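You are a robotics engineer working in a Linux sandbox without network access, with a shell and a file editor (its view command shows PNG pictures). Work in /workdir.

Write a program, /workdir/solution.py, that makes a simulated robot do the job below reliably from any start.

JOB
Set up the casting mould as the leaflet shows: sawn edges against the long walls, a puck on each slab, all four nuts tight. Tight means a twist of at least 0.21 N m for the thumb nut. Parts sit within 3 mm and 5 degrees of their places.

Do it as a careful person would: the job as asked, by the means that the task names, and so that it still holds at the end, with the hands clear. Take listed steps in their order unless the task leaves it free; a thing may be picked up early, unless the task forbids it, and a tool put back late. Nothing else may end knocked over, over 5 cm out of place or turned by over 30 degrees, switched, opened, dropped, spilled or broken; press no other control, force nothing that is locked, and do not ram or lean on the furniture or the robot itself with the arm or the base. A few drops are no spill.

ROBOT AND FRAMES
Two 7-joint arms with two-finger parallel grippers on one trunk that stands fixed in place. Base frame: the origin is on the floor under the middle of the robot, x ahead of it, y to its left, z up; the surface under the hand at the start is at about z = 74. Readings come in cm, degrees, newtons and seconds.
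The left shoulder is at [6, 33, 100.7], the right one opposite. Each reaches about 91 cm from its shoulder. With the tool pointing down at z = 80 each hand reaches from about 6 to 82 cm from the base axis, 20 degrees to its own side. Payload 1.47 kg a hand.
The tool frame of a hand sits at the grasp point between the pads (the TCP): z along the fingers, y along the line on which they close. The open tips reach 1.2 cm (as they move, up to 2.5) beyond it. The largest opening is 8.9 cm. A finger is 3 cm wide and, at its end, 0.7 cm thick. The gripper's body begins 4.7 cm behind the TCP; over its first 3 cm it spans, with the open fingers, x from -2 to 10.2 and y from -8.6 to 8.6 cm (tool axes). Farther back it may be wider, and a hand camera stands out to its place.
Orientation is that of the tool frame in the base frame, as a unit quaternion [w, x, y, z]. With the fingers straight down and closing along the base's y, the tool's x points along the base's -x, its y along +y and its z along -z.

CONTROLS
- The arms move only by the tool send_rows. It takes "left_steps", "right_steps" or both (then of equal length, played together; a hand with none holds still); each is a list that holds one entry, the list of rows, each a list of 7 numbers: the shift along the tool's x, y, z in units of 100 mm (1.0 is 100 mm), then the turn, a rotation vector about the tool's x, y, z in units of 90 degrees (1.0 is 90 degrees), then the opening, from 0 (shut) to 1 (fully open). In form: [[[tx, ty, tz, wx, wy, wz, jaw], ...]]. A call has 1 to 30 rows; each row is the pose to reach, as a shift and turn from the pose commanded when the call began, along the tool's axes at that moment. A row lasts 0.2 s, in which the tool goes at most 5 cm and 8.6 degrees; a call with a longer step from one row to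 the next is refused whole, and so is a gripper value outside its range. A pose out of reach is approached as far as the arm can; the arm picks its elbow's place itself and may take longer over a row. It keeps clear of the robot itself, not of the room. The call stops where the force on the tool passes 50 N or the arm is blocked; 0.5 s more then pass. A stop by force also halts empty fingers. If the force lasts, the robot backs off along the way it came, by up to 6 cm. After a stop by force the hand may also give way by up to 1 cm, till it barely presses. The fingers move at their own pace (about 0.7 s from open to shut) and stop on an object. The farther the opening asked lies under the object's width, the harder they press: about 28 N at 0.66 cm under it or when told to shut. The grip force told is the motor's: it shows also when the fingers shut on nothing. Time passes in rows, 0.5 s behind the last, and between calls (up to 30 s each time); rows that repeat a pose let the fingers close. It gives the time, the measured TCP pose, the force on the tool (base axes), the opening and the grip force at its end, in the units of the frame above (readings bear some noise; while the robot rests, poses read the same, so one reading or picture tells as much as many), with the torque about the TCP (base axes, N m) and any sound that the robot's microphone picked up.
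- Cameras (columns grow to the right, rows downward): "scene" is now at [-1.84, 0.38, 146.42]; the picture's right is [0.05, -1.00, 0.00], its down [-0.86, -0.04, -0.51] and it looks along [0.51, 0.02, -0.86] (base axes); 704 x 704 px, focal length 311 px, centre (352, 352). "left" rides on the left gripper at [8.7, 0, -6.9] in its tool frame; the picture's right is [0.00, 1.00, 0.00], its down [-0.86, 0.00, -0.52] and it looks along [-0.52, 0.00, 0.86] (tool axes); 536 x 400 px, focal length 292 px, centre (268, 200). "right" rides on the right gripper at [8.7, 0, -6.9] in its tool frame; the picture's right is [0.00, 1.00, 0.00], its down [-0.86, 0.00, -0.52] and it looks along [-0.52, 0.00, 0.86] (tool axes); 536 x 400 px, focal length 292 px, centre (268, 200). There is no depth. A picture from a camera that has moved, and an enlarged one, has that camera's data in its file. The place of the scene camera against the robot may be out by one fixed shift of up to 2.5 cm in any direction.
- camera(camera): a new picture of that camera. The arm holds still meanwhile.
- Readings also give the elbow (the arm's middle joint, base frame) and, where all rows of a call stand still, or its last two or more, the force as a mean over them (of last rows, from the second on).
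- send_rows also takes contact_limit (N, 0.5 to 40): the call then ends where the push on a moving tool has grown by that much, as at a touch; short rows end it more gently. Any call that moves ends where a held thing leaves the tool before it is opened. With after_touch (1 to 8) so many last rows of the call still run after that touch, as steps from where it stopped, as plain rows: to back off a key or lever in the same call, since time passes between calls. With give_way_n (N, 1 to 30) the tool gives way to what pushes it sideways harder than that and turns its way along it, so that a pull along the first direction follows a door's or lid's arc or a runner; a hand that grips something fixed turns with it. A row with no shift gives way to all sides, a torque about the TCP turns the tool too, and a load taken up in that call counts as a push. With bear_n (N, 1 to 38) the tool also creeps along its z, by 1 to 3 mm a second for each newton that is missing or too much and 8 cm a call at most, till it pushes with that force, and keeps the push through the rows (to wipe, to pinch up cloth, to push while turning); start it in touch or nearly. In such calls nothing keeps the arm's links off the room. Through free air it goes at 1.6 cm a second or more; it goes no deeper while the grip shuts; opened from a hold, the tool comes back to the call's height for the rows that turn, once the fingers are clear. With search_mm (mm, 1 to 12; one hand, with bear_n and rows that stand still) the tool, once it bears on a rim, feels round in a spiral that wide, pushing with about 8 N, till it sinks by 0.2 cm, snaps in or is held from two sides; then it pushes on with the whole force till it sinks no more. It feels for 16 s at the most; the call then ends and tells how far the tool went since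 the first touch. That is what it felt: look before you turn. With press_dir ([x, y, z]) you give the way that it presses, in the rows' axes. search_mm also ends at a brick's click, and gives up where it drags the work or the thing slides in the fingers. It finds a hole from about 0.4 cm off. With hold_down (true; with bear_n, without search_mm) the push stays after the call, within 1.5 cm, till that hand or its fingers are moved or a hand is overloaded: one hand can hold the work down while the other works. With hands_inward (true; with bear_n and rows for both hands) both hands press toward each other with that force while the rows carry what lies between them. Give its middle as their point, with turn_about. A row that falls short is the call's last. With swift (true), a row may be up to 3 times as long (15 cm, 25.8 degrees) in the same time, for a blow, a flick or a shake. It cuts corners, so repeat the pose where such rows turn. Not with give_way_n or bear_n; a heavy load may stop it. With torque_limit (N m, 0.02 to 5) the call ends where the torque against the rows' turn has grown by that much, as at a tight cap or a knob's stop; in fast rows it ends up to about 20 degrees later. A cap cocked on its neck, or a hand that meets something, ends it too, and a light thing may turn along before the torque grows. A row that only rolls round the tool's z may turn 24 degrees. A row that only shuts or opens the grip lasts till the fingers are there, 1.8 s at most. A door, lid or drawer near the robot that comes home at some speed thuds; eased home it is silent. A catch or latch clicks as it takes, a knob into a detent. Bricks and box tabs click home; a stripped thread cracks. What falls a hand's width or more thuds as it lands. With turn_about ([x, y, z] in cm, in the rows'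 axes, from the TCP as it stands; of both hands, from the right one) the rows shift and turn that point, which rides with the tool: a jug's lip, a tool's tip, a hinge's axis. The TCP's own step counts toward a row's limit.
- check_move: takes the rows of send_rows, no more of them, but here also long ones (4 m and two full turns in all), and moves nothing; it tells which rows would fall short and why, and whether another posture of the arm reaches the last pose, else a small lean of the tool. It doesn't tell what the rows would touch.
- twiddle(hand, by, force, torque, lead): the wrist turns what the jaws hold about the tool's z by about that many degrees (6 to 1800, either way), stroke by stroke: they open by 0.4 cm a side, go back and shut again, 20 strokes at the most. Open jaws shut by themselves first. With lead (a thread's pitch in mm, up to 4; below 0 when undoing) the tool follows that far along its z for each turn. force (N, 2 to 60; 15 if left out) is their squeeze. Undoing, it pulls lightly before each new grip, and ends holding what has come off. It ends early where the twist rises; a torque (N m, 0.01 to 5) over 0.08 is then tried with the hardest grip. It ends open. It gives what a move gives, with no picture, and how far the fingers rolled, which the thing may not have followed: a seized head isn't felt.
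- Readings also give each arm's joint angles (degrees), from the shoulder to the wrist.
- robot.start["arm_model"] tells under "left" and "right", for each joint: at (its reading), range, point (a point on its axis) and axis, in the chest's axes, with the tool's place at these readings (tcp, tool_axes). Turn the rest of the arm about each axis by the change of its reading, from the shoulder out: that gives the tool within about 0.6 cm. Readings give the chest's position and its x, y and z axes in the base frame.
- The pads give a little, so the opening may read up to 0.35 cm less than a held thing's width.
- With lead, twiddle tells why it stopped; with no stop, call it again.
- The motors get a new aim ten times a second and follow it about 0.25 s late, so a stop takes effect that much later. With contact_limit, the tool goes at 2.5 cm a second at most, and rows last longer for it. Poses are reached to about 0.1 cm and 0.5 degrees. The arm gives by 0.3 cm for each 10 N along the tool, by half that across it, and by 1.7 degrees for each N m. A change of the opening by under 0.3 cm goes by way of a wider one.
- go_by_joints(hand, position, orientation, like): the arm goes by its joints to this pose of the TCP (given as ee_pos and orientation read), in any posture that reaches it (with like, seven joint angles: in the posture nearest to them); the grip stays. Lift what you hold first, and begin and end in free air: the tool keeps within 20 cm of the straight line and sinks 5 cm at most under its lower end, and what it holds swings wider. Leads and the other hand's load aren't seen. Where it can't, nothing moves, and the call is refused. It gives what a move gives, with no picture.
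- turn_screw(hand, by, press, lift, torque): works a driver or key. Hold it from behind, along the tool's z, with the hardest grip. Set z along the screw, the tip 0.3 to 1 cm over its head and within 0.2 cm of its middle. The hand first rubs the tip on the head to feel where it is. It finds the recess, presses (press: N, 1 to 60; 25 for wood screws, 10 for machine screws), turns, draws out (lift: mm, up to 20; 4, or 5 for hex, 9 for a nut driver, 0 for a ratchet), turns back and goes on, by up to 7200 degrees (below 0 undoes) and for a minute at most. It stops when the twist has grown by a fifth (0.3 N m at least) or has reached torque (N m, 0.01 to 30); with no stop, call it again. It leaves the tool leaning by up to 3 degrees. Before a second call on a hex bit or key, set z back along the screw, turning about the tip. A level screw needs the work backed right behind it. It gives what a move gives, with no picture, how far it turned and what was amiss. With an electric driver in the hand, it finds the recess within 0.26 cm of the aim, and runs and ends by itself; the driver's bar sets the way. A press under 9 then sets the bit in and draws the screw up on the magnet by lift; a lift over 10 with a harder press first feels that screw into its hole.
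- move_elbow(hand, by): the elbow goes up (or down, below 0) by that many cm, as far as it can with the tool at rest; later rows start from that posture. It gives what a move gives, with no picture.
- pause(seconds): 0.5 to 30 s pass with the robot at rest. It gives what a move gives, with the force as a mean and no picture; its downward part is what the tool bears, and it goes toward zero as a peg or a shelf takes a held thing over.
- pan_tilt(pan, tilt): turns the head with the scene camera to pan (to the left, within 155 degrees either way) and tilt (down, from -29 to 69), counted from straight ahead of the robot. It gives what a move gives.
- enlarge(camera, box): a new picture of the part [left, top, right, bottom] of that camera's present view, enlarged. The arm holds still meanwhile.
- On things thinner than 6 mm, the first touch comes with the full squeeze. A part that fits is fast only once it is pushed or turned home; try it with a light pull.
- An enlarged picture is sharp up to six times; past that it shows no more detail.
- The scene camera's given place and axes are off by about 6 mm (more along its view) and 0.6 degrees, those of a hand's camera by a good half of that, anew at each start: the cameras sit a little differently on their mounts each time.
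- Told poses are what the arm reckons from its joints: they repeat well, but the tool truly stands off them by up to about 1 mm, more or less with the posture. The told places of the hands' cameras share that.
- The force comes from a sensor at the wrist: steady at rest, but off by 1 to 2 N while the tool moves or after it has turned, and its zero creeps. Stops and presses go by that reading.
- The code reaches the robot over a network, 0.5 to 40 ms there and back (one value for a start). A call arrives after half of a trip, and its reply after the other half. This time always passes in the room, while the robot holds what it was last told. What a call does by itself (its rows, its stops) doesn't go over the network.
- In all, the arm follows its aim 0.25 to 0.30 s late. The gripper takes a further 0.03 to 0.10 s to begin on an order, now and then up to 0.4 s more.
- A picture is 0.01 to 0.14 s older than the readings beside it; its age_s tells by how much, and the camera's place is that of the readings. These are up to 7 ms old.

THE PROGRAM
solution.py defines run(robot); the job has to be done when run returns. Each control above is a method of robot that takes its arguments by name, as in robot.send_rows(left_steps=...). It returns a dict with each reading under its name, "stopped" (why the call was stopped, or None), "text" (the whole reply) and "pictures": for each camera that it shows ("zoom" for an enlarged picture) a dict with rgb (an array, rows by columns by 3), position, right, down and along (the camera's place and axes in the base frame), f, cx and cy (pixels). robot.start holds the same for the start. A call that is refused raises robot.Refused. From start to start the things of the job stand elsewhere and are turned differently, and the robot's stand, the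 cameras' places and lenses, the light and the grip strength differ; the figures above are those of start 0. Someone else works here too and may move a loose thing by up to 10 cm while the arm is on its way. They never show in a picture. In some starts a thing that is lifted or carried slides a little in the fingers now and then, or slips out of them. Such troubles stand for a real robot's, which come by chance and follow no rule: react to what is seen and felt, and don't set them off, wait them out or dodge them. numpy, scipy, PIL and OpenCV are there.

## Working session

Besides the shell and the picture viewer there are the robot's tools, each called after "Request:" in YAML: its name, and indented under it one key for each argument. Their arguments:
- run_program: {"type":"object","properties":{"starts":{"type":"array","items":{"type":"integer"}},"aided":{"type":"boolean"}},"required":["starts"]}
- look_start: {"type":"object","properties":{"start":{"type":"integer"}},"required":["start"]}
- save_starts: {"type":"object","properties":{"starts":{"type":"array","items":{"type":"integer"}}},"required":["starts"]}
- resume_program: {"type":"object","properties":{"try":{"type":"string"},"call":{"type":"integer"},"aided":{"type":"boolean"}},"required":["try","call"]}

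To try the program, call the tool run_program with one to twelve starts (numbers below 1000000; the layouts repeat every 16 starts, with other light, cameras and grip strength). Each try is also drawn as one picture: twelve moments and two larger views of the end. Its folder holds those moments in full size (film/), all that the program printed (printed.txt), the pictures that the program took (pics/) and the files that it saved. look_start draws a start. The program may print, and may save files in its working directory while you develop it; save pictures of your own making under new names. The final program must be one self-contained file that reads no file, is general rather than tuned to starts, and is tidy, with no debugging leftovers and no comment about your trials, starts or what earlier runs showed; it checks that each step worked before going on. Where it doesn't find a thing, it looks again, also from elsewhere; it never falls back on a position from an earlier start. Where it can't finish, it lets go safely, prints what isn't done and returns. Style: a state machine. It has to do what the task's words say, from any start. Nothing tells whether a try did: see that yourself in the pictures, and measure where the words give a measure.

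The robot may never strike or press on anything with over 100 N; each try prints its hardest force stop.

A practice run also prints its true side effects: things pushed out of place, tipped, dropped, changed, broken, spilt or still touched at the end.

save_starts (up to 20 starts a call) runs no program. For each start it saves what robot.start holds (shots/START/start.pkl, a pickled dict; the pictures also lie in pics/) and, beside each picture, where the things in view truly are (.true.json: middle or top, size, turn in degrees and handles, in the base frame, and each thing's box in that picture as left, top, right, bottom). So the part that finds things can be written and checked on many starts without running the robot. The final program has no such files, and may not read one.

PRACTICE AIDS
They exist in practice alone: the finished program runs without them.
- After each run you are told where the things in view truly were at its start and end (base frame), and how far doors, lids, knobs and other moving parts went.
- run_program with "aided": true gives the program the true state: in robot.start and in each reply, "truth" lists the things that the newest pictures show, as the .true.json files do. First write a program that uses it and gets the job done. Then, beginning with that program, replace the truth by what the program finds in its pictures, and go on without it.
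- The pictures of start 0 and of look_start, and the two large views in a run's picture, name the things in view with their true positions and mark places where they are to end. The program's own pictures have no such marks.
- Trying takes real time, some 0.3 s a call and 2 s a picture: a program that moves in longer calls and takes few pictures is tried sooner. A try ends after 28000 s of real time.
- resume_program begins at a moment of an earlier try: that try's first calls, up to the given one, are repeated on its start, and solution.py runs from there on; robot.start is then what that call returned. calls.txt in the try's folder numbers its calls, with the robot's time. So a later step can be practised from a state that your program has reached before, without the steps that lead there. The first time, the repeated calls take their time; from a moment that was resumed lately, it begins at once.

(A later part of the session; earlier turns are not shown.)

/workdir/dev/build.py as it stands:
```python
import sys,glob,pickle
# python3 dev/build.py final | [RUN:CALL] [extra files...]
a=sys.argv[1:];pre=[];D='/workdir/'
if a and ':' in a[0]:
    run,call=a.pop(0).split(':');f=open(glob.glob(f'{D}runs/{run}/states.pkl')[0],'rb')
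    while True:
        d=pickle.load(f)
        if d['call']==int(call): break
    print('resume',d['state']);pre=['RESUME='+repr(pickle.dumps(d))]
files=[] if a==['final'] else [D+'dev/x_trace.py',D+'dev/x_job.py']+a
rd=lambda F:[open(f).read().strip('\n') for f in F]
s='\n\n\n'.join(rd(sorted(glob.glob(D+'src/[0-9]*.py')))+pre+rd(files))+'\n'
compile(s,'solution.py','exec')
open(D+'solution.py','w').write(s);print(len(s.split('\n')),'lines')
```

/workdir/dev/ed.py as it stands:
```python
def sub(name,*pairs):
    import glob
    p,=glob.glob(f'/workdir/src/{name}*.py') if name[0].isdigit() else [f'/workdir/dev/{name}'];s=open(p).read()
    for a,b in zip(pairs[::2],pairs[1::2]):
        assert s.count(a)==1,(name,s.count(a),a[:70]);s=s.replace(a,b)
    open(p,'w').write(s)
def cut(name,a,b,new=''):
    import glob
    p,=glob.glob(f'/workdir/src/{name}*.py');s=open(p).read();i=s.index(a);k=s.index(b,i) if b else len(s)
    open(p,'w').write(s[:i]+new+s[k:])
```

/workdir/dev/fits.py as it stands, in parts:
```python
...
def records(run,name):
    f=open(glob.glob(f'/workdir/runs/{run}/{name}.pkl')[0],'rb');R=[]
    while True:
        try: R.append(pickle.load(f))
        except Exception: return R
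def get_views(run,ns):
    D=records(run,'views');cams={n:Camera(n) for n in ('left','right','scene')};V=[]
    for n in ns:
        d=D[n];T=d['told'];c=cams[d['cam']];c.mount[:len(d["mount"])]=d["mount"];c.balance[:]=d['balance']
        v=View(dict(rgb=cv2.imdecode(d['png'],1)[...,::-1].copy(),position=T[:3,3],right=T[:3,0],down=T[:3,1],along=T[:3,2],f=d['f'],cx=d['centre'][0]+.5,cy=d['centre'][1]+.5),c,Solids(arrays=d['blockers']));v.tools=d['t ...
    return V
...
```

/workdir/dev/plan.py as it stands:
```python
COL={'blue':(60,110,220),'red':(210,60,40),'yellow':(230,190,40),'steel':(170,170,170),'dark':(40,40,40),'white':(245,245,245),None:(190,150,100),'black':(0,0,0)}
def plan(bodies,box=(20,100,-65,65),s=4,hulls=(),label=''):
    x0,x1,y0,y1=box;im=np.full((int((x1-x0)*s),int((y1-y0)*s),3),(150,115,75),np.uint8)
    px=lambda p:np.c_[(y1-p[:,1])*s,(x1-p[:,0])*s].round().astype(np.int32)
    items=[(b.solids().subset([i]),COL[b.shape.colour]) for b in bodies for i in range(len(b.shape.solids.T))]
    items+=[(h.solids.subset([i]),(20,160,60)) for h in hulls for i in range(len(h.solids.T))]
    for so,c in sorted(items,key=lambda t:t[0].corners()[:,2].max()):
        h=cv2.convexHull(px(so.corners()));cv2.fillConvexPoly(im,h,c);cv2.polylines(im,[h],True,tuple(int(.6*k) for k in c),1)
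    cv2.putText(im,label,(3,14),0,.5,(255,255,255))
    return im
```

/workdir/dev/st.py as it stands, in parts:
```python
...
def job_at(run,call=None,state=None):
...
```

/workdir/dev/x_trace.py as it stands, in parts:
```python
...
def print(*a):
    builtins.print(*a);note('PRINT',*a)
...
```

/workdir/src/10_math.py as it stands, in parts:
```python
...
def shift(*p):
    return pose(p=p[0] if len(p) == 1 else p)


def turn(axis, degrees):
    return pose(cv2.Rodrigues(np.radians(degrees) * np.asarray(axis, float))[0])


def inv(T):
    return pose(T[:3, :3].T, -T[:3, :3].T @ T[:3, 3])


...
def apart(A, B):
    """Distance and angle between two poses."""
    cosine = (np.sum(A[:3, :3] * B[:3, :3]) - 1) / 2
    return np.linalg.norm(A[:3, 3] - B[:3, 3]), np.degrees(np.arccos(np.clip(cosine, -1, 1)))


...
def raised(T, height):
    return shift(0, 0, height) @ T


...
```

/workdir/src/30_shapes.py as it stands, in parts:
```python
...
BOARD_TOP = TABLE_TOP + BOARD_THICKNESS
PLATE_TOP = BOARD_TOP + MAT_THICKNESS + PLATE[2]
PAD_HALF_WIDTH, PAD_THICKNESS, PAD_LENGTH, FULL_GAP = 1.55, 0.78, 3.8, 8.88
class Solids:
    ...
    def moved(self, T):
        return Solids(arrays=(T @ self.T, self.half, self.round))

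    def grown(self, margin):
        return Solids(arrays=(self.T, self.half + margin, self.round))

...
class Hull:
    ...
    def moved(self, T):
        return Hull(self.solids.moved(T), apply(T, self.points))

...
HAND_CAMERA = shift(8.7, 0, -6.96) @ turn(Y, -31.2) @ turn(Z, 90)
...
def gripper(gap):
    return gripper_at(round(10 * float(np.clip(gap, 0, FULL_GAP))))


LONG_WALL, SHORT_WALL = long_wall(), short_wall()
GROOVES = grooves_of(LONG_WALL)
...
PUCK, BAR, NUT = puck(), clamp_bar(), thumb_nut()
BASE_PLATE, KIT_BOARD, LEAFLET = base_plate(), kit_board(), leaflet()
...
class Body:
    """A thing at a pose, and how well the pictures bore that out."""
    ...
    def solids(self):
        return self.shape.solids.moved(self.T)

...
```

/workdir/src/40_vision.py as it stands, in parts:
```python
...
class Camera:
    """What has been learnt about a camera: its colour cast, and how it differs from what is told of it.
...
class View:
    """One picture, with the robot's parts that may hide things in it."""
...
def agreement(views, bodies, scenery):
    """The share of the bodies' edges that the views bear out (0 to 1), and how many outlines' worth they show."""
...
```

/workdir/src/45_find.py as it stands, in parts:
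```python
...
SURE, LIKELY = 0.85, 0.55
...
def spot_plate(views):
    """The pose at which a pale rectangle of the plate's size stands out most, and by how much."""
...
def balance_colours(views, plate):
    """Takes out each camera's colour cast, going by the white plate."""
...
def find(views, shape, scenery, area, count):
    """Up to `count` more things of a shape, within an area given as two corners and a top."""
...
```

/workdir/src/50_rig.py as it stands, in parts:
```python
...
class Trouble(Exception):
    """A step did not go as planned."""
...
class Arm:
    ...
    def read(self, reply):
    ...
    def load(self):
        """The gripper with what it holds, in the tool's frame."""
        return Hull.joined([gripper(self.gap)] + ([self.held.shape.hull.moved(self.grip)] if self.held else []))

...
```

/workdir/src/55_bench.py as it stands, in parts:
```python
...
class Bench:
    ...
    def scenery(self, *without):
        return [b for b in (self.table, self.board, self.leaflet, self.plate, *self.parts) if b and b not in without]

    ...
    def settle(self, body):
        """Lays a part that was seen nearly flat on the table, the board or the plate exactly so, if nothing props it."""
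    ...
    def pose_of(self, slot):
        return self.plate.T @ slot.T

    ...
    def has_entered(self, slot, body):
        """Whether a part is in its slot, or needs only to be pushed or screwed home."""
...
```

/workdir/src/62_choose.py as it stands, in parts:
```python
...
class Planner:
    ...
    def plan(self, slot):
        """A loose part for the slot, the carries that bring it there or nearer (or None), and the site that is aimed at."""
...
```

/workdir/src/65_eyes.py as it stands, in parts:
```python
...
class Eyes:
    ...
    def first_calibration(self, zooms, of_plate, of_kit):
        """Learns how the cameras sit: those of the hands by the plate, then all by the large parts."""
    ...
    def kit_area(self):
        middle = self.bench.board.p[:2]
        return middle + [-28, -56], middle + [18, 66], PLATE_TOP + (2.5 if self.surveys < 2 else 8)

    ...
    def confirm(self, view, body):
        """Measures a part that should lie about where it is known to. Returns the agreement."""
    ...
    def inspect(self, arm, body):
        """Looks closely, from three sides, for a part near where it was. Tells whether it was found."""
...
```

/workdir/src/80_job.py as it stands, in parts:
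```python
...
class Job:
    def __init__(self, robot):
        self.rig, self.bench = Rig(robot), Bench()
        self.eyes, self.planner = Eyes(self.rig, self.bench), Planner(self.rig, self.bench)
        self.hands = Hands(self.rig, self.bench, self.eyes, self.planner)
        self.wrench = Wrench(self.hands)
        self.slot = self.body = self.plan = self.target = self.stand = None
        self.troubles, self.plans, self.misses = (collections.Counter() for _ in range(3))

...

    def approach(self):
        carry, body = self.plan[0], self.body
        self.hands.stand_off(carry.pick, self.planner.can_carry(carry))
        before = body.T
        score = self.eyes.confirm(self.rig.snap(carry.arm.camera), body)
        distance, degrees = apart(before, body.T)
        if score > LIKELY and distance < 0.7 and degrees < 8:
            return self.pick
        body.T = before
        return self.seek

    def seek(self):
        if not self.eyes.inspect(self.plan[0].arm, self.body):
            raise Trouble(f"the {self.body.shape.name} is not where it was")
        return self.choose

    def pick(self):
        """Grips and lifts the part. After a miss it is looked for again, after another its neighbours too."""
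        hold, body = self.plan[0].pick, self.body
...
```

```bash
cd /workdir && cp solution.py bak/solution_027.py; ls runs/027_start123; ls runs/027_start123/pics | wc -l; ls runs/027_start123/pics | grep png | sed -n 1,120p | tr '\n' ' '; sed -n 1,3p runs/027_start123/calls.txt | cut -c1-300; grep -n "left the tool" runs/027_start123/calls.txt | cut -c1-200
```

```text
calls.txt
film
film.png
pics
printed.txt
solution.py
818
000_left.png 000_right.png 000_scene.png 007_scene.png 008_zoom.png 009_zoom.png 010_zoom.png 011_zoom.png 015_left.png 018_left.png 021_left.png 024_left.png 028_left.png 035_left.png 042_right.png 046_right.png 048_right.png 052_right.png 056_right.png 061_right.png 066_zoom.png 071_left.png 076_left.png 087_zoom.png 088_zoom.png 089_zoom.png 092_left.png 096_left.png 098_left.png 1002_left.png 1005_left.png 1012_left.png 1016_left.png 1020_left.png 1023_left.png 1027_left.png 1031_left.png 1035_left.png 1038_left.png 103_left.png 1042_left.png 1046_left.png 1050_left.png 1053_left.png 1057_left.png 1061_left.png 1066_left.png 1069_left.png 106_left.png 1075_left.png 1079_left.png 1083_left.png 1086_left.png 1090_left.png 1094_left.png 1098_left.png 1101_left.png 1105_left.png 1109_left.png 1113_left.png 1116_left.png 111_left.png 1121_left.png 1125_left.png 1129_left.png 1132_left.png 1137_zoom.png 1138_zoom.png 1139_zoom.png 1142_left.png 1145_left.png 1148_left.png 1151_left.png 1154_left.png 1158_left.png 1164_right.png 1167_right.png 1170_right.png 1173_right.png 1176_right.png 1180_right.png 1187_left.png 118_right.png 1191_left.png 1195_left.png 1198_left.png 1202_left.png 1206_left.png 1210_left.png 1213_left.png 1217_left.png 1221_left.png 1225_left.png 1228_left.png 122_right.png 1232_left.png 1236_left.png 1240_left.png 1243_left.png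 1248_left.png 124_right.png 1252_left.png 1256_left.png 1259_left.png 1263_left.png 1267_left.png 1271_left.png 1274_left.png 1278_left.png 1282_left.png 1286_left.png 1289_left.png 1293_left.png 1297_left.png 129_right.png 1301_left.png 1304_left.png 1309_left.png 1313_left.png 1317_left.png 1 2.8 s go_by_joints
2 4.6 s send_rows
3 7.0 s go_by_joints
```

View /workdir/runs/027_start123/film.png

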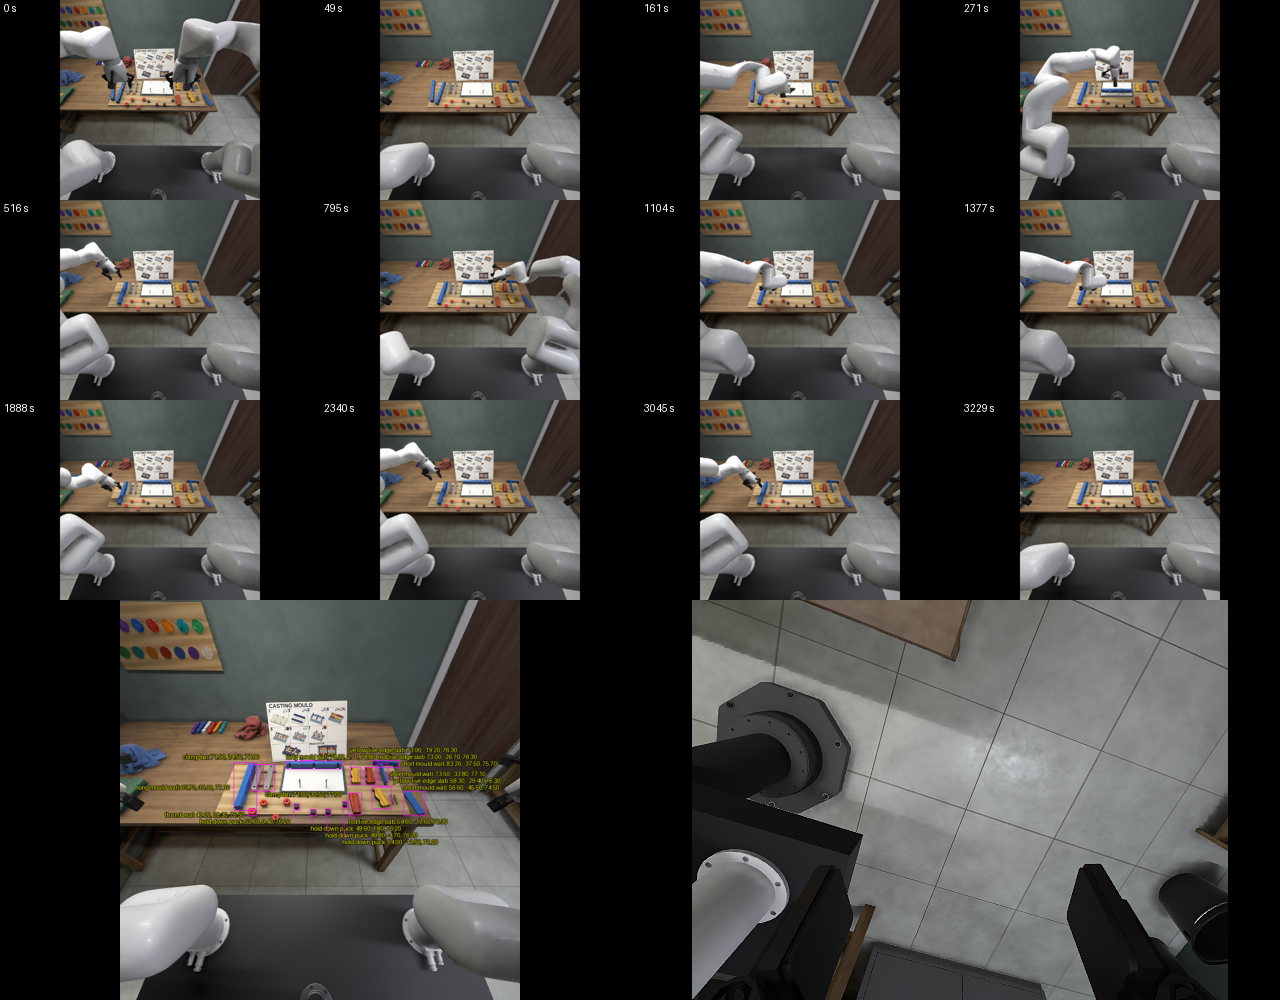

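```bash
cd /workdir; cat > dev/mont.py <<'EOF'
import sys,glob
from PIL import Image,ImageDraw
run=sys.argv[1];ns=sys.argv[2].split(',');C=int(sys.argv[3]) if len(sys.argv)>3 else 2
ims=[]
for n in ns:
    f=glob.glob(f'/workdir/runs/{run}/pics/{int(n):03d}_*.png')[0]
    im=Image.open(f).convert('RGB');im.thumbnail((536,536));ImageDraw.Draw(im).text((4,4),f.split('/')[-1],fill='yellow');ims.append(im)
H=max(i.height for i in ims)
m=Image.new('RGB',(536*C,H*((len(ims)+C-1)//C)))
for k,i in enumerate(ims): m.paste(i,(536*(k%C),H*(k//C)))
m.save('/workdir/m.png')
EOF
python3 dev/mont.py 027_start123 1187,1191,1195,1198; ls runs/027_start123/pics | grep png | sort -n | sed -n 20,100p | sed 's/.png//' | tr '\n' ' '; cat runs/027_start123/pics/1187_left.json
```

```text
061_right 066_zoom 071_left 076_left 087_zoom 088_zoom 089_zoom 092_left 096_left 098_left 103_left 106_left 111_left 118_right 122_right 124_right 129_right 132_right 137_right 144_left 148_left 152_left 159_left 175_left 176_right 221_left 222_right 230_left 234_left 238_left 242_left 246_left 251_left 255_left 258_left 263_left 267_left 271_left 275_left 279_left 283_left 288_left 291_left 295_left 300_left 304_left 307_left 312_left 316_left 320_left 323_left 328_left 332_left 336_left 339_left 344_left 348_left 352_left 355_left 360_left 364_left 368_left 371_left 376_left 380_left 384_left 387_left 391_left 396_left 400_left 403_left 407_left 412_left 416_left 419_left 424_zoom 425_zoom 426_zoom 429_left 432_left 435_left {"position": [76.94, 39.56, 92.85], "right": [-0.0026, -0.9575, 0.2885], "down": [-0.857, 0.1508, 0.4928], "along": [-0.5153, -0.2459, -0.821], "f": 292.0, "cx": 268.0, "cy": 200.0, "age_s": 0.084}
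```

View /workdir/m.png

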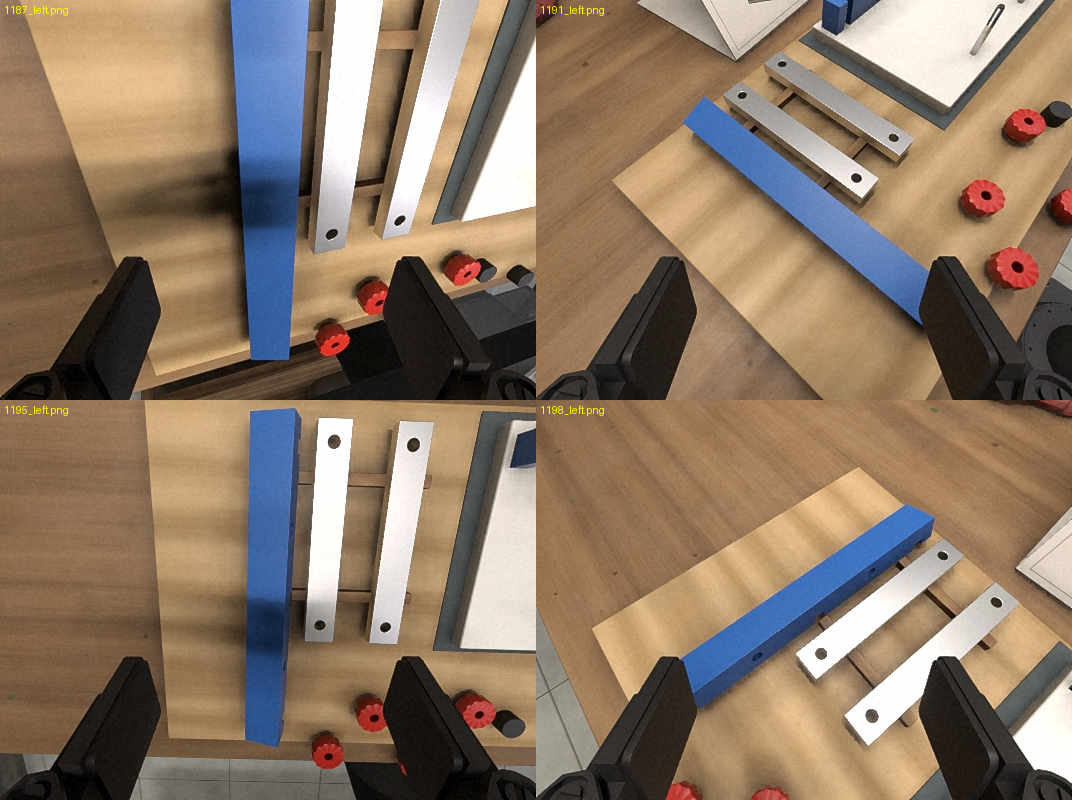

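```bash
cd /workdir && sed -n 1,75p src/40_vision.py; sed -n '/^def resting_poses\|^def identify/,$p' src/45_find.py | head -120; grep -n "^def \|^class " src/45_find.py
```

```text
# ---------------------------------------------------------------------------
# Pictures, and fitting shapes to their edges
# ---------------------------------------------------------------------------

COARSE = 8
CAMERA_CASE = 2.0
LOOK_ALIKES = {"steel": "white", "white": "steel", "red": "scarlet"}


def ramp(value, low, high):
    return np.clip((value - low) / (high - low), 0, 1)


def colour_mask(rgb, colour):
    """How well each pixel fits a colour of the kit, from 0 to 1."""
    r, g, b = np.moveaxis(np.log(rgb + 6), -1, 0)
    ruddy, warm = r - g, g - b
    if colour == "blue":
        return ramp(b - r, 0.15, 0.4)
    if colour == "red":
        return ramp(ruddy - 0.15 * warm, 0.25, 0.45)
    if colour == "scarlet":
        return ramp(ruddy - 0.6 * warm, 0.62, 0.78)
    if colour == "yellow":
        return ramp(warm, 0.38, 0.6) * ramp(ruddy, 0.55, 0.43)
    level, grey = g - np.percentile(g[::4, ::4], 60), ramp(np.abs(r - b), 0.3, 0.12)
    if colour == "white":
        return grey * ramp(level, -0.15, 0.2)
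    if colour == "steel":
        return grey * ramp(level, -0.75, -0.45)
    if colour == "black":
        return ramp(level, -0.4, -1.1)
    return np.maximum(grey * ramp(level, -0.1, -0.35), ramp(level, -0.8, -1.3) * ramp(np.abs(r - b - 0.2), 0.6, 0.45))


class Camera:
    """What has been learnt about a camera: its colour cast, and how it differs from what is told of it.

    `mount` holds three shifts, three turns, and the changes of focal length and centre in hundredths of the former.
    """

    def __init__(self, name):
        self.name, self.mount, self.balance = name, np.zeros(9), np.ones(3, np.float32)
        self.mount_spread = np.r_[np.repeat((2.0, 0.8) if name == "scene" else (0.3, 0.4), 3), 0.8, 0.3, 0.3]
        self.jitter = np.array([0.03] * 3 + [0.02] * 3 if name == "scene" else [0.06] * 3 + [0.08] * 3)


class View:
    """One picture, with the robot's parts that may hide things in it."""

    def __init__(self, picture, camera, blockers):
        axes = np.column_stack([picture[k] for k in ("right", "down", "along")])
        self.told = pose(Rotation.from_matrix(axes).as_matrix(), picture["position"])
        self.told_f, self.told_centre = picture["f"], np.array([picture["cx"], picture["cy"]]) - 0.5
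        self.raw = np.asarray(picture["rgb"])
        self.rgb = cv2.GaussianBlur(self.raw.astype(np.float32), (0, 0), 0.6)
        self.size = np.array(self.rgb.shape[1::-1])
        self.camera, self.blockers, self.masks = camera, blockers, {}
        self.own, self.jitter = np.zeros(6), camera.jitter

    f = property(lambda self: self.told_f * (1 + self.camera.mount[6] / 100))
    centre = property(lambda self: self.told_centre + self.told_f * self.camera.mount[7:] / 100)

    @property
    def T(self):
        return self.told @ from_vector(self.camera.mount[:6]) @ from_vector(self.own)

    def twin(self):
        """The same picture, with a pose that can be fitted without changing this one."""
        twin = copy.copy(self)
        twin.own = self.own.copy()
        return twin

    def project(self, points):
def identify(views, shape, place, scenery):
    """Tries each way in which the shape may lie at a place. Returns the body that fits best."""
    scenery = [b for b in scenery if b.solids().distance(place[None, :3, 3])[0] < shape.half[0] + 8]
    best = Body(shape, place, 0.0)
    views = best_views(views, best, scenery)
    for number, way in enumerate(ways_to_lie(shape) if views else ()):
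        if best.score > SURE and number % (1 if len(shape.flips) == 4 or shape.round else 2) == 0:
            break
        body, twins = Body(shape, place @ way), [view.twin() for view in views]
        fit(views, [loose(body)], scenery, ROUGH + FINE[:1], jitter=False)
        fit(twins, [loose(body, 0.3)], scenery, FINE[:2])
        if shape is LONG_WALL:
            check_grooves(twins, body, scenery)
        body.score = agreement(twins, [body], scenery)[0]
        best = body if body.score > best.score else best
    return best


def has_room(body, scenery):
    """Whether a body that seems to be seen doesn't lie within others. Studs may pass through it."""
    hulls = [Hull(b.solids().subset(~b.solids().round)) if b.shape is BASE_PLATE else b.hull()
             for b in scenery if b.shape is not KIT_BOARD]
    return (all(body.hull().gap(hull) > -0.45 for hull in hulls)
            and all(np.linalg.norm(body.p - b.p) > 0.8 for b in scenery if b.shape is body.shape))


def find(views, shape, scenery, area, count):
    """Up to `count` more things of a shape, within an area given as two corners and a top."""
    found = []
    for place in likely_places(views, shape, scenery, area, count + 3):
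        if sum(b.score > SURE - 0.1 for b in found) >= count:
            break
        body = identify(views, shape, place, scenery + found)
        if body.score > LIKELY and has_room(body, scenery):
            found = [b for b in found if b.score >= body.score or body.hull().gap(b.hull()) > -0.01]
            found += [body] if has_room(body, found) else []
    return sorted(found, key=lambda b: -b.score)[:count]


def find_leaflet(view, plate, board):
    """The leaflet, from the corners of the largest white patch behind the board, or None."""
    white = np.uint8((view.mask("white") > 0.5) & (silhouettes(view, [board, plate]) == 0))
    for operation, size in ((cv2.MORPH_CLOSE, 3), (cv2.MORPH_OPEN, 5)):
        white = cv2.morphologyEx(white, operation, np.ones((size, size)))
    count, labels, stats, _ = cv2.connectedComponentsWithStats(white)
    if count < 2:
        return None
    pixels = np.argwhere(labels == 1 + stats[1:, cv2.CC_STAT_AREA].argmax())[:, ::-1]
    corners = pixels[(pixels @ [[-1, 1, 1, -1], [-1, -1, 1, 1]]).argmax(0)]

    def placed(q):
        return shift(q[0], q[1], TABLE_TOP) @ turn(Z, q[2])

    result = least_squares(lambda q: np.ravel(view.project(apply(placed(q), LEAFLET.face)) - corners) * 100 / view.f,
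                           [board.p[0] + BOARD[1], board.p[1], 0], loss="soft_l1", f_scale=0.5)
    return Body(LEAFLET, placed(result.x)) if np.median(np.abs(result.fun)) < 2.5 else None
9:def stencil(half_x, half_y, yaw, cell, reach):
18:def lattice(*axes):
22:def spot_plate(views):
47:def balance_colours(views, plate):
63:def calibrate(views, plate, bodies=(), stages=FINE):
78:def align_head(views, offset, bodies):
93:def silhouettes(view, bodies):
105:def evidence(view, shape, scenery):
121:def likely_places(views, shape, scenery, area, count):
159:def loose(body, scale=1.0):
165:def best_views(views, body, scenery, count=5):
173:def check_grooves(views, wall, scenery):
180:def identify(views, shape, place, scenery):
198:def has_room(body, scenery):
206:def find(views, shape, scenery, area, count):
219:def find_leaflet(view, plate, board):
```

```bash
cd /workdir && sed -n 159,179p src/45_find.py; grep -n "def ways_to_lie" -A16 src/*.py | cut -d- -f3- ; grep -n "^LONG_WALL" -B14 -A3 src/30_shapes.py | cut -d- -f2-; cat dev/st.py | head -60
```

```text
def loose(body, scale=1.0):
    """The freedom of a thing that may lie any way."""
    turns = [30, 30, 0.01] if body.shape.round else [20, 10, 10]
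    return Freedom(body, scale * np.array([1.5, 1.5, 1.5, *turns]), body.T)


def best_views(views, body, scenery, count=5):
    """The views that show the most of a body."""
    others = Solids.joined([b.solids() for b in scenery if b is not body])
    points = apply(body.T, body.shape.point[::5]) + 0.3 * Z
    worth = [v.shows(points, others).mean() * (v.f / np.linalg.norm(v.T[:3, 3] - body.p)) ** 0.3 for v in views]
    return [views[k] for k in np.argsort(worth)[::-1][:count] if worth[k] > 0.3]


def check_grooves(views, wall, scenery):
    """Takes a long wall to lie the other way round if its grooves are seen on that side."""
    poses = wall.T, wall.T @ turn(X, 180)
    as_it_is, overturned = (agreement(views, [Body(GROOVES, T)], scenery)[0] for T in poses)
    wall.T = poses[int(overturned > as_it_is + 0.08)]


src/30_shapes.py:386:def ways_to_lie(shape):
    """The orientations in which a shape can rest, the usual ones first."""
    if shape.round:
        tilts = {0: 1, 65: 8, 180: 1, 30: 8, 115: 8} if shape is NUT else {0: 1, 90: 4, 45: 8}
        return [turn(Z, 45 * k) @ turn(X, tilt) for tilt, count in tilts.items() for k in range(count)]
    if shape in SLABS:
        return [turn(Z, a) @ turn(X, roll) for roll in (0, 180, 90, -90) for a in (0, 180)]
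    return [turn(X, roll) for roll in ((0, 180, 90, -90) if shape is LONG_WALL else (0, 90, 40, -40))]


class Body:
    """A thing at a pose, and how well the pictures bore that out."""

    def __init__(self, shape, T, score=1.0):
        self.shape, self.T, self.score = shape, T, score

    p = property(lambda self: self.T[:3, 3])
                    block(-3.5, 3.7, -5.0, 5.0, -15, -10), block(-5.5, -2.5, -1.7, 1.7, -12, -8),
                    beam((3.5, 0, -12), (9, 0, -8.5), Y, 0.7, 0.6), beam((8.95, 0, -7.3), (10.0, 0, -9.1), Y, 1.3, 1.3),
                    cylinder(0, 0, 4.2, -22, -15), block(-1, 1, -5.4, 5.4, -17.5, -15)])


@functools.lru_cache(None)
def gripper_at(millimetres):
    return Hull(Solids.joined([fingers(millimetres / 10), HAND_BODY]))


def gripper(gap):
    return gripper_at(round(10 * float(np.clip(gap, 0, FULL_GAP))))


376:LONG_WALL, SHORT_WALL = long_wall(), short_wall()
GROOVES = grooves_of(LONG_WALL)
RED_SLAB, YELLOW_SLAB = slab("red"), slab("yellow")
PUCK, BAR, NUT = puck(), clamp_bar(), thumb_nut()
_nm=__name__;__name__='x';exec(open('/workdir/dev/fits.py').read());__name__=_nm
class FakeRobot: start=pickle.load(open('/workdir/shots/0/start.pkl','rb'))
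def job_at(run,call=None,state=None):
    d=[d for d in records(run,'states') if (call is None or d['call']==call) and state in (None,d['state'])][0]
    FakeRobot.start.update(d['start']);j=Job(FakeRobot);b=j.bench
    b.plate,b.board,b.leaflet=[Body(s,T) for s,T in zip((BASE_PLATE,KIT_BOARD,LEAFLET),d['fixed'])]
    b.parts=[Body(BYNAME[n],T) for n,T,_ in d['parts']];g=lambda i:None if i is None else b.parts[i]
    for s,(i,dn) in zip(b.slots,d['slots']): s.body,s.done=g(i),dn
    j.slot=None if d['slot'] is None else b.slots[d['slot']];j.body=g(d['body'])
    for a in j.rig.arms: a.T=a.rest;a.joints=a.kinematics.joints(a.rest)
    return j
def desc(c):
    f=lambda h:f"{'A' if h.site.aloft else ''}{heading(h.tool[:3,0]):.0f}/{angle(h.tool[:3,2],-Z):.0f}"
    return f"{c.arm.name[0]}:{f(c.pick)}>{f(c.put)} s{c.pick.grip[0,3]:.0f} ${c.cost:.1f}"
```

```bash
cd /workdir; cat > dev/raw.py <<'EOF'
# helpers for runs without trace: views from saved pictures
import sys,glob,json,pickle,re
for f in sorted(glob.glob('/workdir/src/*.py')): exec(compile(open(f).read(),f,'exec'))
from PIL import Image
np.set_printoptions(precision=2,suppress=True,linewidth=150)
CAMS={n:Camera(n) for n in('left','right','scene')}
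def numbers(run): return sorted(int(f.split('/')[-1].split('_')[0]) for f in glob.glob(f'/workdir/runs/{run}/pics/*.png'))
def view(run,n):
    f=glob.glob(f'/workdir/runs/{run}/pics/{n:03d}_*.png')[0];p=json.load(open(f[:-3]+'json'));p['rgb']=np.array(Image.open(f).convert('RGB'))
    name=f[:-4].split('_')[-1];cam=CAMS['scene' if name=='zoom' else name]
    v=View(p,cam,None)
    v.blockers=gripper(FULL_GAP).solids.moved(v.told@inv(HAND_CAMERA) if cam.name!='scene' else shift(0,0,0)).grown(.25);v.n=n
    return v
def setup(run,upto):
    ns=[n for n in numbers(run) if 0<n<=upto];vs=[view(run,n) for n in ns]
    b=Bench();s,T=spot_plate(vs[:1]);b.plate,b.board=Body(BASE_PLATE,T),Body(KIT_BOARD,raised(T,BOARD_TOP-PLATE_TOP));balance_colours(vs[:1],b.plate)
    e=Eyes(None,b);e.look_for_leaflet=lambda *a:None;e.surveys=1
    h=[v for v in vs if v.camera.name!='scene'];pl=h[4:6]+h[10:12]
    e.first_calibration(vs[2:5],pl,[v for v in h if v not in pl])
    return b,e,vs[2:5]+h
def show(b): return f'{b.shape.name} {b.score:.2f} p {b.p} x {b.T[:3,0]} y {b.T[:3,1]} z {b.T[:3,2]}'
EOF
cat > dev/t61.py <<'EOF'
exec(open('/workdir/dev/raw.py').read())
run='027_start123';b,e,vs=setup(run,61)
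b.parts+=find(vs,BAR,b.scenery(),e.kit_area(),2)
for a,ins in((246,(234,238,242)),(1202,(1191,1195,1198))):
    views=[view(run,n) for n in ins];p=np.array([65.7,35.])
    w=find(views,LONG_WALL,b.scenery(),(p-26,p+26,81),1)[0];print('found',show(w))
    b.parts.append(w);b.settle(w);print('settled',show(w))
    for T in (w.T,w.T@turn(X,180),w.T@turn(X,90),w.T@turn(X,-90)):
        print('  grooves',[np.round(agreement([v],[Body(GROOVES,T)],b.scenery(w)),2) for v in views+[view(run,a)]])
    T=w.T;s=e.confirm(view(run,a),w);print('confirm',s,apart(T,w.T),show(w));b.parts.remove(w)
EOF
export OMP_NUM_THREADS=1 OPENBLAS_NUM_THREADS=1; python3 dev/t61.py; grep -n "def grooves_of" -A14 src/30_shapes.py;  grep -n "def long_wall" -A16 src/30_shapes.py
```

```text
found long wall 0.98 p [65.65 34.88 76.99] x [ 1. -0. -0.] y [-0.   -0.29 -0.96] z [ 0.    0.96 -0.29]
settled long wall 0.98 p [65.65 34.88 77.14] x [ 1. -0. -0.] y [-0.   -0.29 -0.96] z [ 0.    0.96 -0.29]
  grooves [array([0., 0.]), array([0.41, 0.78]), array([0.42, 0.52]), array([0., 0.])]
  grooves [array([0.45, 0.64]), array([0.05, 0.96]), array([0.12, 0.6 ]), array([0.38, 0.53])]
  grooves [array([0.  , 0.35]), array([0.  , 0.78]), array([0.06, 0.52]), array([0.  , 0.52])]
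  grooves [array([0.  , 0.59]), array([0.02, 0.8 ]), array([0.02, 0.58]), array([0.03, 0.52])]
confirm 0.8998744067125168 (np.float64(0.13612849993516696), np.float64(179.56824092814853)) long wall 0.98 p [65.75 34.86 77.05] x [ 1. -0. -0.] y [0.   0.29 0.96] z [-0.   -0.96  0.29]
found long wall 0.97 p [65.66 34.89 76.98] x [ 1. -0. -0.] y [-0.   -0.29 -0.96] z [ 0.    0.96 -0.29]
settled long wall 0.97 p [65.66 34.89 77.13] x [ 1. -0. -0.] y [-0.   -0.29 -0.96] z [ 0.    0.96 -0.29]
  grooves [array([0., 0.]), array([0.37, 0.78]), array([0.4 , 0.52]), array([0., 0.])]
  grooves [array([0.45, 0.61]), array([0.09, 0.96]), array([0.1 , 0.62]), array([0.32, 0.53])]
  grooves [array([0.  , 0.35]), array([0.02, 0.78]), array([0.09, 0.52]), array([0.03, 0.52])]
  grooves [array([0.  , 0.59]), array([0. , 0.8]), array([0.  , 0.58]), array([0.03, 0.52])]
confirm 0.9113611451066518 (np.float64(0.08599172440197943), np.float64(179.95406408654156)) long wall 0.97 p [65.7  34.9  77.06] x [ 1. -0. -0.] y [0.   0.29 0.96] z [-0.   -0.96  0.29]
243:def grooves_of(wall):
244-    """The wall with no other edges than the notches that its grooves leave in its top and its bottom."""
245-    shape, off_middle = copy.copy(wall), (wall.point[:, 0] + GROOVE_STEP / 2) % GROOVE_STEP - GROOVE_STEP / 2
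246-    in_groove = (np.abs(off_middle) < GROOVE_WIDTH / 2 + 0.05) & (wall.point[:, 1] > 0)
247-    shape.rows = wall.rows[in_groove & (wall.tangent[:, 2] == 0)]
248-    return shape
249-
250-
251-def clamp_bar():
252-    x, y, z = 9.0, 1.3, 0.6
253-    shape = Shape("clamp bar", "steel", [block(-x, x, -y, y, -z, z)]).same_when_flipped(X, Y, Z)
254-    shape.prism(rectangle(-x, x, -y, y), -z, z, 2 * y, sides=0).bevelled(0.04)
255-    return shape.hole(STUD_X, HOLE_RADIUS, -z, z).hole(-STUD_X, HOLE_RADIUS, -z, z)
256-
257-
228:def long_wall():
229-    x, y, z = 14.5, 1.2, 1.7
230-    floor = y - GROOVE_DEPTH
231-    outline, sides, cuts = [(-x, y), (-x, -y), (x, -y), (x, y)], [1, 1, 1, 1], [x]
232-    for middle in (GROOVE_STEP, 0, -GROOVE_STEP):
233-        a, b = middle + GROOVE_WIDTH / 2, middle - GROOVE_WIDTH / 2
234-        outline += [(a, y), (a, floor), (b, floor), (b, y)]
235-        sides += [-1, -1, -1, 1]
236-        cuts += [a, b]
237-    ribs = [block(a, b, -y, y, -z, z) for a, b in np.reshape(cuts + [-x], (-1, 2))]
238-    shape = Shape("long wall", "blue", [block(-x, x, -y, floor, -z, z)] + ribs).same_when_flipped(Y)
239-    shape.prism(outline, -z, z, 2 * y, sides=sides).bevelled(0.03)
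240-    return shape.hole(STUD_Y, HOLE_RADIUS, -z, z).hole(-STUD_Y, HOLE_RADIUS, -z, z)
241-
242-
243-def grooves_of(wall):
244-    """The wall with no other edges than the notches that its grooves leave in its top and its bottom."""
```

```bash
cd /workdir && export OMP_NUM_THREADS=1 OPENBLAS_NUM_THREADS=1 && cp -r src bak/11 && cd dev && cat > e3.py <<'EOF'
from ed import *
sub('45','''    """Takes a long wall to lie the other way round if its grooves are seen on that side."""
    poses = wall.T, wall.T @ turn(X, 180)
    as_it_is, overturned = (agreement(views, [Body(GROOVES, T)], scenery)[0] for T in poses)
    wall.T = poses[int(overturned > as_it_is + 0.08)]
''','''    """Takes a long wall to lie the other way round if its grooves are seen better on that side, or plainly only there."""
    poses = wall.T, wall.T @ turn(X, 180)
    (as_it_is, shown), (overturned, _) = (agreement(views, [Body(GROOVES, T)], scenery) for T in poses)
    wall.T = poses[int(overturned > (as_it_is if shown > 0.2 else LIKELY) + 0.08)]
''')
sub('80','''self.target = self.stand = None
''','''self.target = self.stand = self.borne_out = None
''','''    def approach(self):
        carry, body = self.plan[0], self.body
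''','''    def approach(self):
        """Checks from close by that the part is still there. A search that has just borne that out counts for more."""
        carry, body = self.plan[0], self.body
        borne_out, self.borne_out = self.borne_out, None
''','''        body.T = before
        return self.seek

    def seek(self):
        if not self.eyes.inspect(self.plan[0].arm, self.body):
            raise Trouble(f"the {self.body.shape.name} is not where it was")
        return self.choose
''','''        body.T = before
        return self.pick if borne_out is body else self.seek

    def seek(self):
        body, before = self.body, self.body.T
        if not self.eyes.inspect(self.plan[0].arm, body):
            raise Trouble(f"the {body.shape.name} is not where it was")
        self.borne_out = body if apart(before, body.T)[0] < 0.3 else None
        return self.choose
''')
EOF
python3 e3.py; cd ..; python3 dev/t61.py | grep -v grooves; grep -n "def distrust" -B22 -A8 src/60_plan.py | cut -d- -f2-; cat dev/x_full.py dev/x_first.py | head -40
```

```text
found long wall 0.98 p [65.65 34.88 76.99] x [ 1. -0. -0.] y [-0.   -0.29 -0.96] z [ 0.    0.96 -0.29]
settled long wall 0.98 p [65.65 34.88 77.14] x [ 1. -0. -0.] y [-0.   -0.29 -0.96] z [ 0.    0.96 -0.29]
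confirm 0.8998744067125168 (np.float64(0.13612849993516696), np.float64(0.4860386963599418)) long wall 0.98 p [65.75 34.86 77.05] x [ 1. -0. -0.] y [-0.   -0.29 -0.96] z [ 0.    0.96 -0.29]
found long wall 0.97 p [65.66 34.89 76.98] x [ 1. -0. -0.] y [-0.   -0.29 -0.96] z [ 0.    0.96 -0.29]
settled long wall 0.97 p [65.66 34.89 77.13] x [ 1. -0. -0.] y [-0.   -0.29 -0.96] z [ 0.    0.96 -0.29]
confirm 0.9113611451066518 (np.float64(0.08599172440197943), np.float64(0.22469340941697602)) long wall 0.97 p [65.7  34.9  77.06] x [ 1. -0. -0.] y [-0.   -0.29 -0.96] z [ 0.    0.96 -0.29]
        self.flips = np.array([flip @ turn(Z, spin) for flip in shape.flips for spin in spins])


grips_for = functools.lru_cache(None)(Grips)


@dataclasses.dataclass
class Hold:
    """A hand on a part at a site."""
    arm: Arm
    site: object
    part: np.ndarray
    flip: np.ndarray
    grip: np.ndarray
    width: float
    opening: float
    cost: float
    grip_number: int

    pose = property(lambda self: self.part @ self.flip)
    tool = property(lambda self: self.pose @ self.grip)

84:    def distrust(self):
        """Makes this grip a little less likely to be chosen again."""
        self.site.grips.cost[self.grip_number] += 0.4


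class Site:
    """Poses at which a part lies or may be put, and how well each hand can hold it there.

    `origin` is the pose that the poses were derived from, and `spins` how many steps the hand has to turn the part on.
LIMIT=(7,8000)
_step2=Job.step
def _limited(self,state):
    if state.__name__=='put_back' and sum(self.troubles.values())>=LIMIT[0] or time.time()-_t0>LIMIT[1]: return None
    return _step2(self,state)
Job.step=_limited
LIMIT=(3,2400)
```

```bash
cd /workdir && cat > dev/t62.py <<'EOF'
import glob,re,collections
tot=collections.Counter();low=collections.defaultdict(list)
for f in sorted(glob.glob('/workdir/runs/02[2-9]_*/trace.txt')+glob.glob('/workdir/runs/03*/trace.txt')):
    st=''
    for l in open(f):
        m=re.match(r'#(\d+) \d+s STATE (\w+)',l)
        if m: st=m.group(2)
        m=re.match(r'#(\d+) \d+s\s+track (.*?) \d+ v \[(.*?)\] (\S+) d \[(.*)\]',l)
        if m:
            k=(st,m.group(2));tot[k]+=1;s=float(m.group(4));d=[float(x) for x in m.group(5).split()]
            if s<.63: low[k].append(f"{f.split('/')[-2].replace('_start','/')[1:]}v{m.group(3).split(',')[0]}:{s:.2f}({sum(x*x for x in d[:3])**.5:.1f})")
for k in sorted(low): print(k,len(low[k]),'/',tot[k],' '.join(low[k][:9]))
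EOF
python3 dev/t62.py
```

```text
('approach', 'puck') 1 / 163 25/101v78:0.61(0.1)
('approach', 'yellow slab') 2 / 90 23/81v67:0.60(0.0) 23/87v67:0.26(3.0)
('fit_in', 'base plate') 11 / 1074 22/64v29:0.56(0.1) 22/64v46:0.57(0.1) 22/64v57:0.58(0.2) 22/64v100:0.59(0.1) 22/67v51:0.62(0.1) 23/78v29:0.58(0.1) 23/83v55:0.59(0.1) 23/83v66:0.62(0.0) 23/83v70:0.58(0.3)
('fit_in', 'clamp bar') 9 / 169 22/64v95:0.58(0.2) 22/73v84:0.58(0.2) 22/73v84:0.60(0.1) 23/80v97:0.57(0.1) 23/89v85:0.59(0.1) 23/89v85:0.61(0.1) 26/105v84:0.59(0.2) 26/105v84:0.62(0.0) 26/112v84:0.55(0.1)
('fit_in', 'puck') 13 / 296 22/64v72:0.62(0.2) 22/73v74:0.55(0.1) 22/73v80:0.60(0.0) 23/78v71:0.62(0.1) 23/80v84:0.61(0.1) 23/81v80:0.28(0.0) 26/106v78:0.41(0.0) 26/108v109:0.61(0.1) 26/109v62:0.57(0.1)
('fit_in', 'yellow slab') 9 / 171 22/65v72:0.58(0.1) 22/67v70:0.60(0.1) 22/70v91:0.56(0.1) 22/72v81:0.61(0.1) 23/81v71:0.57(0.1) 23/83v67:0.61(0.1) 25/102v69:0.60(0.0) 26/104v111:0.58(0.1) 26/113v74:0.54(0.1)
('fit_in_with_both_hands', 'base plate') 2 / 61 23/83v22:0.57(0.1) 23/83v24:0.60(0.1)
('pick', 'clamp bar') 1 / 82 22/68v131:0.62(0.1)
('pick', 'long wall') 1 / 83 22/74v54:0.34(0.8)
('pick', 'red slab') 2 / 84 22/68v81:0.58(0.3) 23/84v56:0.61(0.3)
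('push_home', 'yellow slab') 10 / 75 22/65v73:0.61(0.1) 22/67v71:0.57(0.1) 22/68v53:0.62(0.2) 22/69v54:0.62(0.2) 22/72v58:0.61(0.4) 22/72v82:0.61(0.1) 23/81v72:0.55(0.1) 26/104v112:0.60(0.1) 26/107v72:0.62(0.4)
('review', 'clamp bar') 17 / 72 22/66v116:0.62(0.0) 22/66v116:0.57(0.2) 22/73v119:0.59(0.0) 23/76v121:0.61(0.1) 23/77v112:0.62(0.0) 23/78v114:0.61(0.0) 23/84v128:0.60(0.0) 23/87v124:0.59(0.1) 23/89v117:0.58(0.1)
('review', 'yellow slab') 10 / 72 22/66v116:0.60(0.0) 23/77v112:0.62(0.1) 23/78v114:0.62(0.0) 23/87v124:0.59(0.0) 23/91v115:0.62(0.0) 26/104v181:0.60(0.0) 26/106v117:0.61(0.0) 26/112v121:0.61(0.0) 26/113v170:0.62(0.0)
('set_down', 'red slab') 2 / 16 22/68v82:0.61(0.2) 23/84v57:0.62(0.3)
('set_down', 'thumb nut') 4 / 8 22/64v124:0.53(0.2) 23/80v144:0.50(0.2) 26/104v171:0.37(0.0) 26/112v111:0.52(0.2)
('start_nut', 'base plate') 1 / 148 26/104v176:0.58(0.0)
('start_nut', 'thumb nut') 1 / 153 23/90v133:0.43(0.4)
('survey', 'base plate') 1 / 68 26/108v24:0.54(2.0)
('survey', 'clamp bar') 5 / 15 22/67v122:0.60(0.0) 22/67v137:0.51(0.0) 22/67v152:0.53(0.0) 22/67v167:0.61(0.0) 23/81v92:0.62(0.0)
('survey', 'puck') 1 / 16 22/64v75:0.62(0.0)
('survey', 'red slab') 1 / 37 22/64v75:0.62(0.0)
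('survey', 'yellow slab') 5 / 35 22/67v107:0.61(0.0) 22/67v122:0.62(0.0) 22/67v167:0.62(0.0) 23/81v92:0.61(0.0) 26/104v140:0.58(0.0)
('tighten', 'base plate') 3 / 645 22/64v130:0.54(0.1) 22/66v106:0.62(0.1) 26/113v146:0.61(0.0)
('tighten', 'thumb nut') 1 / 645 22/64v120:0.62(0.1)
```

```bash
cd /workdir && cat dev/fits.py; grep -n "def _track\|def track" -A14 dev/x_trace.py
```

```text
# fits.py RUN view[,view..] : draws the recorded fits
_k=__name__;__name__="__main__";exec(open("/workdir/dev/env.py").read());__name__=_k
BYNAME.update({'table':TABLE,'leaflet':LEAFLET})
def records(run,name):
    f=open(glob.glob(f'/workdir/runs/{run}/{name}.pkl')[0],'rb');R=[]
    while True:
        try: R.append(pickle.load(f))
        except Exception: return R
def get_views(run,ns):
    D=records(run,'views');cams={n:Camera(n) for n in ('left','right','scene')};V=[]
    for n in ns:
        d=D[n];T=d['told'];c=cams[d['cam']];c.mount[:len(d["mount"])]=d["mount"];c.balance[:]=d['balance']
        v=View(dict(rgb=cv2.imdecode(d['png'],1)[...,::-1].copy(),position=T[:3,3],right=T[:3,0],down=T[:3,1],along=T[:3,2],f=d['f'],cx=d['centre'][0]+.5,cy=d['centre'][1]+.5),c,Solids(arrays=d['blockers']));v.tools=d['tools'];v.n=n;V.append(v)
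    return V
mk=lambda L:[Body(BYNAME[n],T) for n,T in L]
if __name__=='__main__':
    ims=[];a=sys.argv[1:];sc=float(os.environ.get('S',1.3))
    for run,ns in zip(a[::2],a[1::2]):
        F=records(run,'fits')
        for v in get_views(run,[int(x) for x in ns.split(',')]):
            outs=[];R=[r for r in F if v.n in r['views']]
            for r in R[-2:]:
                if 'own' in r: v.own[:]=r['own'][r['views'].index(v.n)]
                B=mk(r['bodies']);S=B+mk(r['scenery'])
                outs+=[Outline(v,b,S).search(.08) for b in B]
            im=draw(v,[] if os.environ.get('RAW') else outs,sc*400/v.size[1]);cv2.putText(im,f'{run} {v.n}',(3,14),0,.5,(255,255,0));ims.append(im)
    sheet(ims,min(len(ims),int(os.environ.get('C',2))))
```

```bash
cd /workdir && export OMP_NUM_THREADS=1 OPENBLAS_NUM_THREADS=1 && cat dev/env.py | head -8; cat > dev/t63.py <<'EOF'
# score of a part supposed in a slot that is truly empty (next slots), from the verify views
exec(open('/workdir/dev/st.py').read())
import re
res=collections.defaultdict(list)
for run in sys.argv[1:]:
    F=records(run,'fits');S=records(run,'states')
    lines=open(glob.glob(f'/workdir/runs/{run}/trace.txt')[0]).read().split('\n')
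    last=None;items=[]
    for l in lines:
        m=re.match(r'#(\d+) \d+s\s+track (.*?) \d+ v \[(\d+)\]',l)
        if m: last=int(m.group(3)),int(m.group(1))
        m=re.match(r'#(\d+) \d+s STATE choose',l)
        if m and last and last[1]==int(m.group(1)): items.append(last)
    V=get_views(run,[v for v,_ in items])
    for v,(_,call) in zip(V,items):
        j=job_at(run,call,'choose');b=j.bench
        for slot in [s for s in b.slots if not s.body][:1]:
            if slot.shape is NUT: continue
            body=Body(slot.shape,b.pose_of(slot))
            if agreement([v],[body],b.scenery())[1]<.4: continue
            b.parts.append(body);s=j.eyes.confirm(v,body)
            if b.has_entered(slot,body): res[slot.shape.name].append(round(float(s),2))
for k in res: print(k,sorted(res[k])[::-1])
EOF
python3 dev/build.py final; (python3 dev/t63.py 026_start113 023_start81 026_start112 026_start105 023_start80 & python3 dev/t63.py 026_start104 023_start83 026_start107 023_start89 023_start78; wait)
```

```text
from common import *
import sys,time
for _f in sorted(glob.glob('/workdir/src/[0-9]*.py')): exec(compile(open(_f).read(),_f,'exec'))
np.set_printoptions(precision=3,suppress=True,linewidth=170)
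def draw(v,outs,sc=2,tol=.7):
    im=cv2.resize(v.raw,None,fx=sc,fy=sc,interpolation=cv2.INTER_CUBIC)
    for o in outs:
        if o.view is not v or not len(o.points): continue
2986 lines
short wall [0.19, 0.17, 0.15, 0.15, 0.01, 0.01]
puck [0.15, 0.13, 0.1, 0.1, 0.09, 0.08, 0.08, 0.06, 0.06, 0.01]
clamp bar [0.21, 0.1]
short wall [0.17, 0.04]
puck [0.11, 0.11, 0.1, 0.1, 0.1, 0.08]
yellow slab [0.19, 0.12, 0.1, 0.1]
clamp bar [0.2]
```

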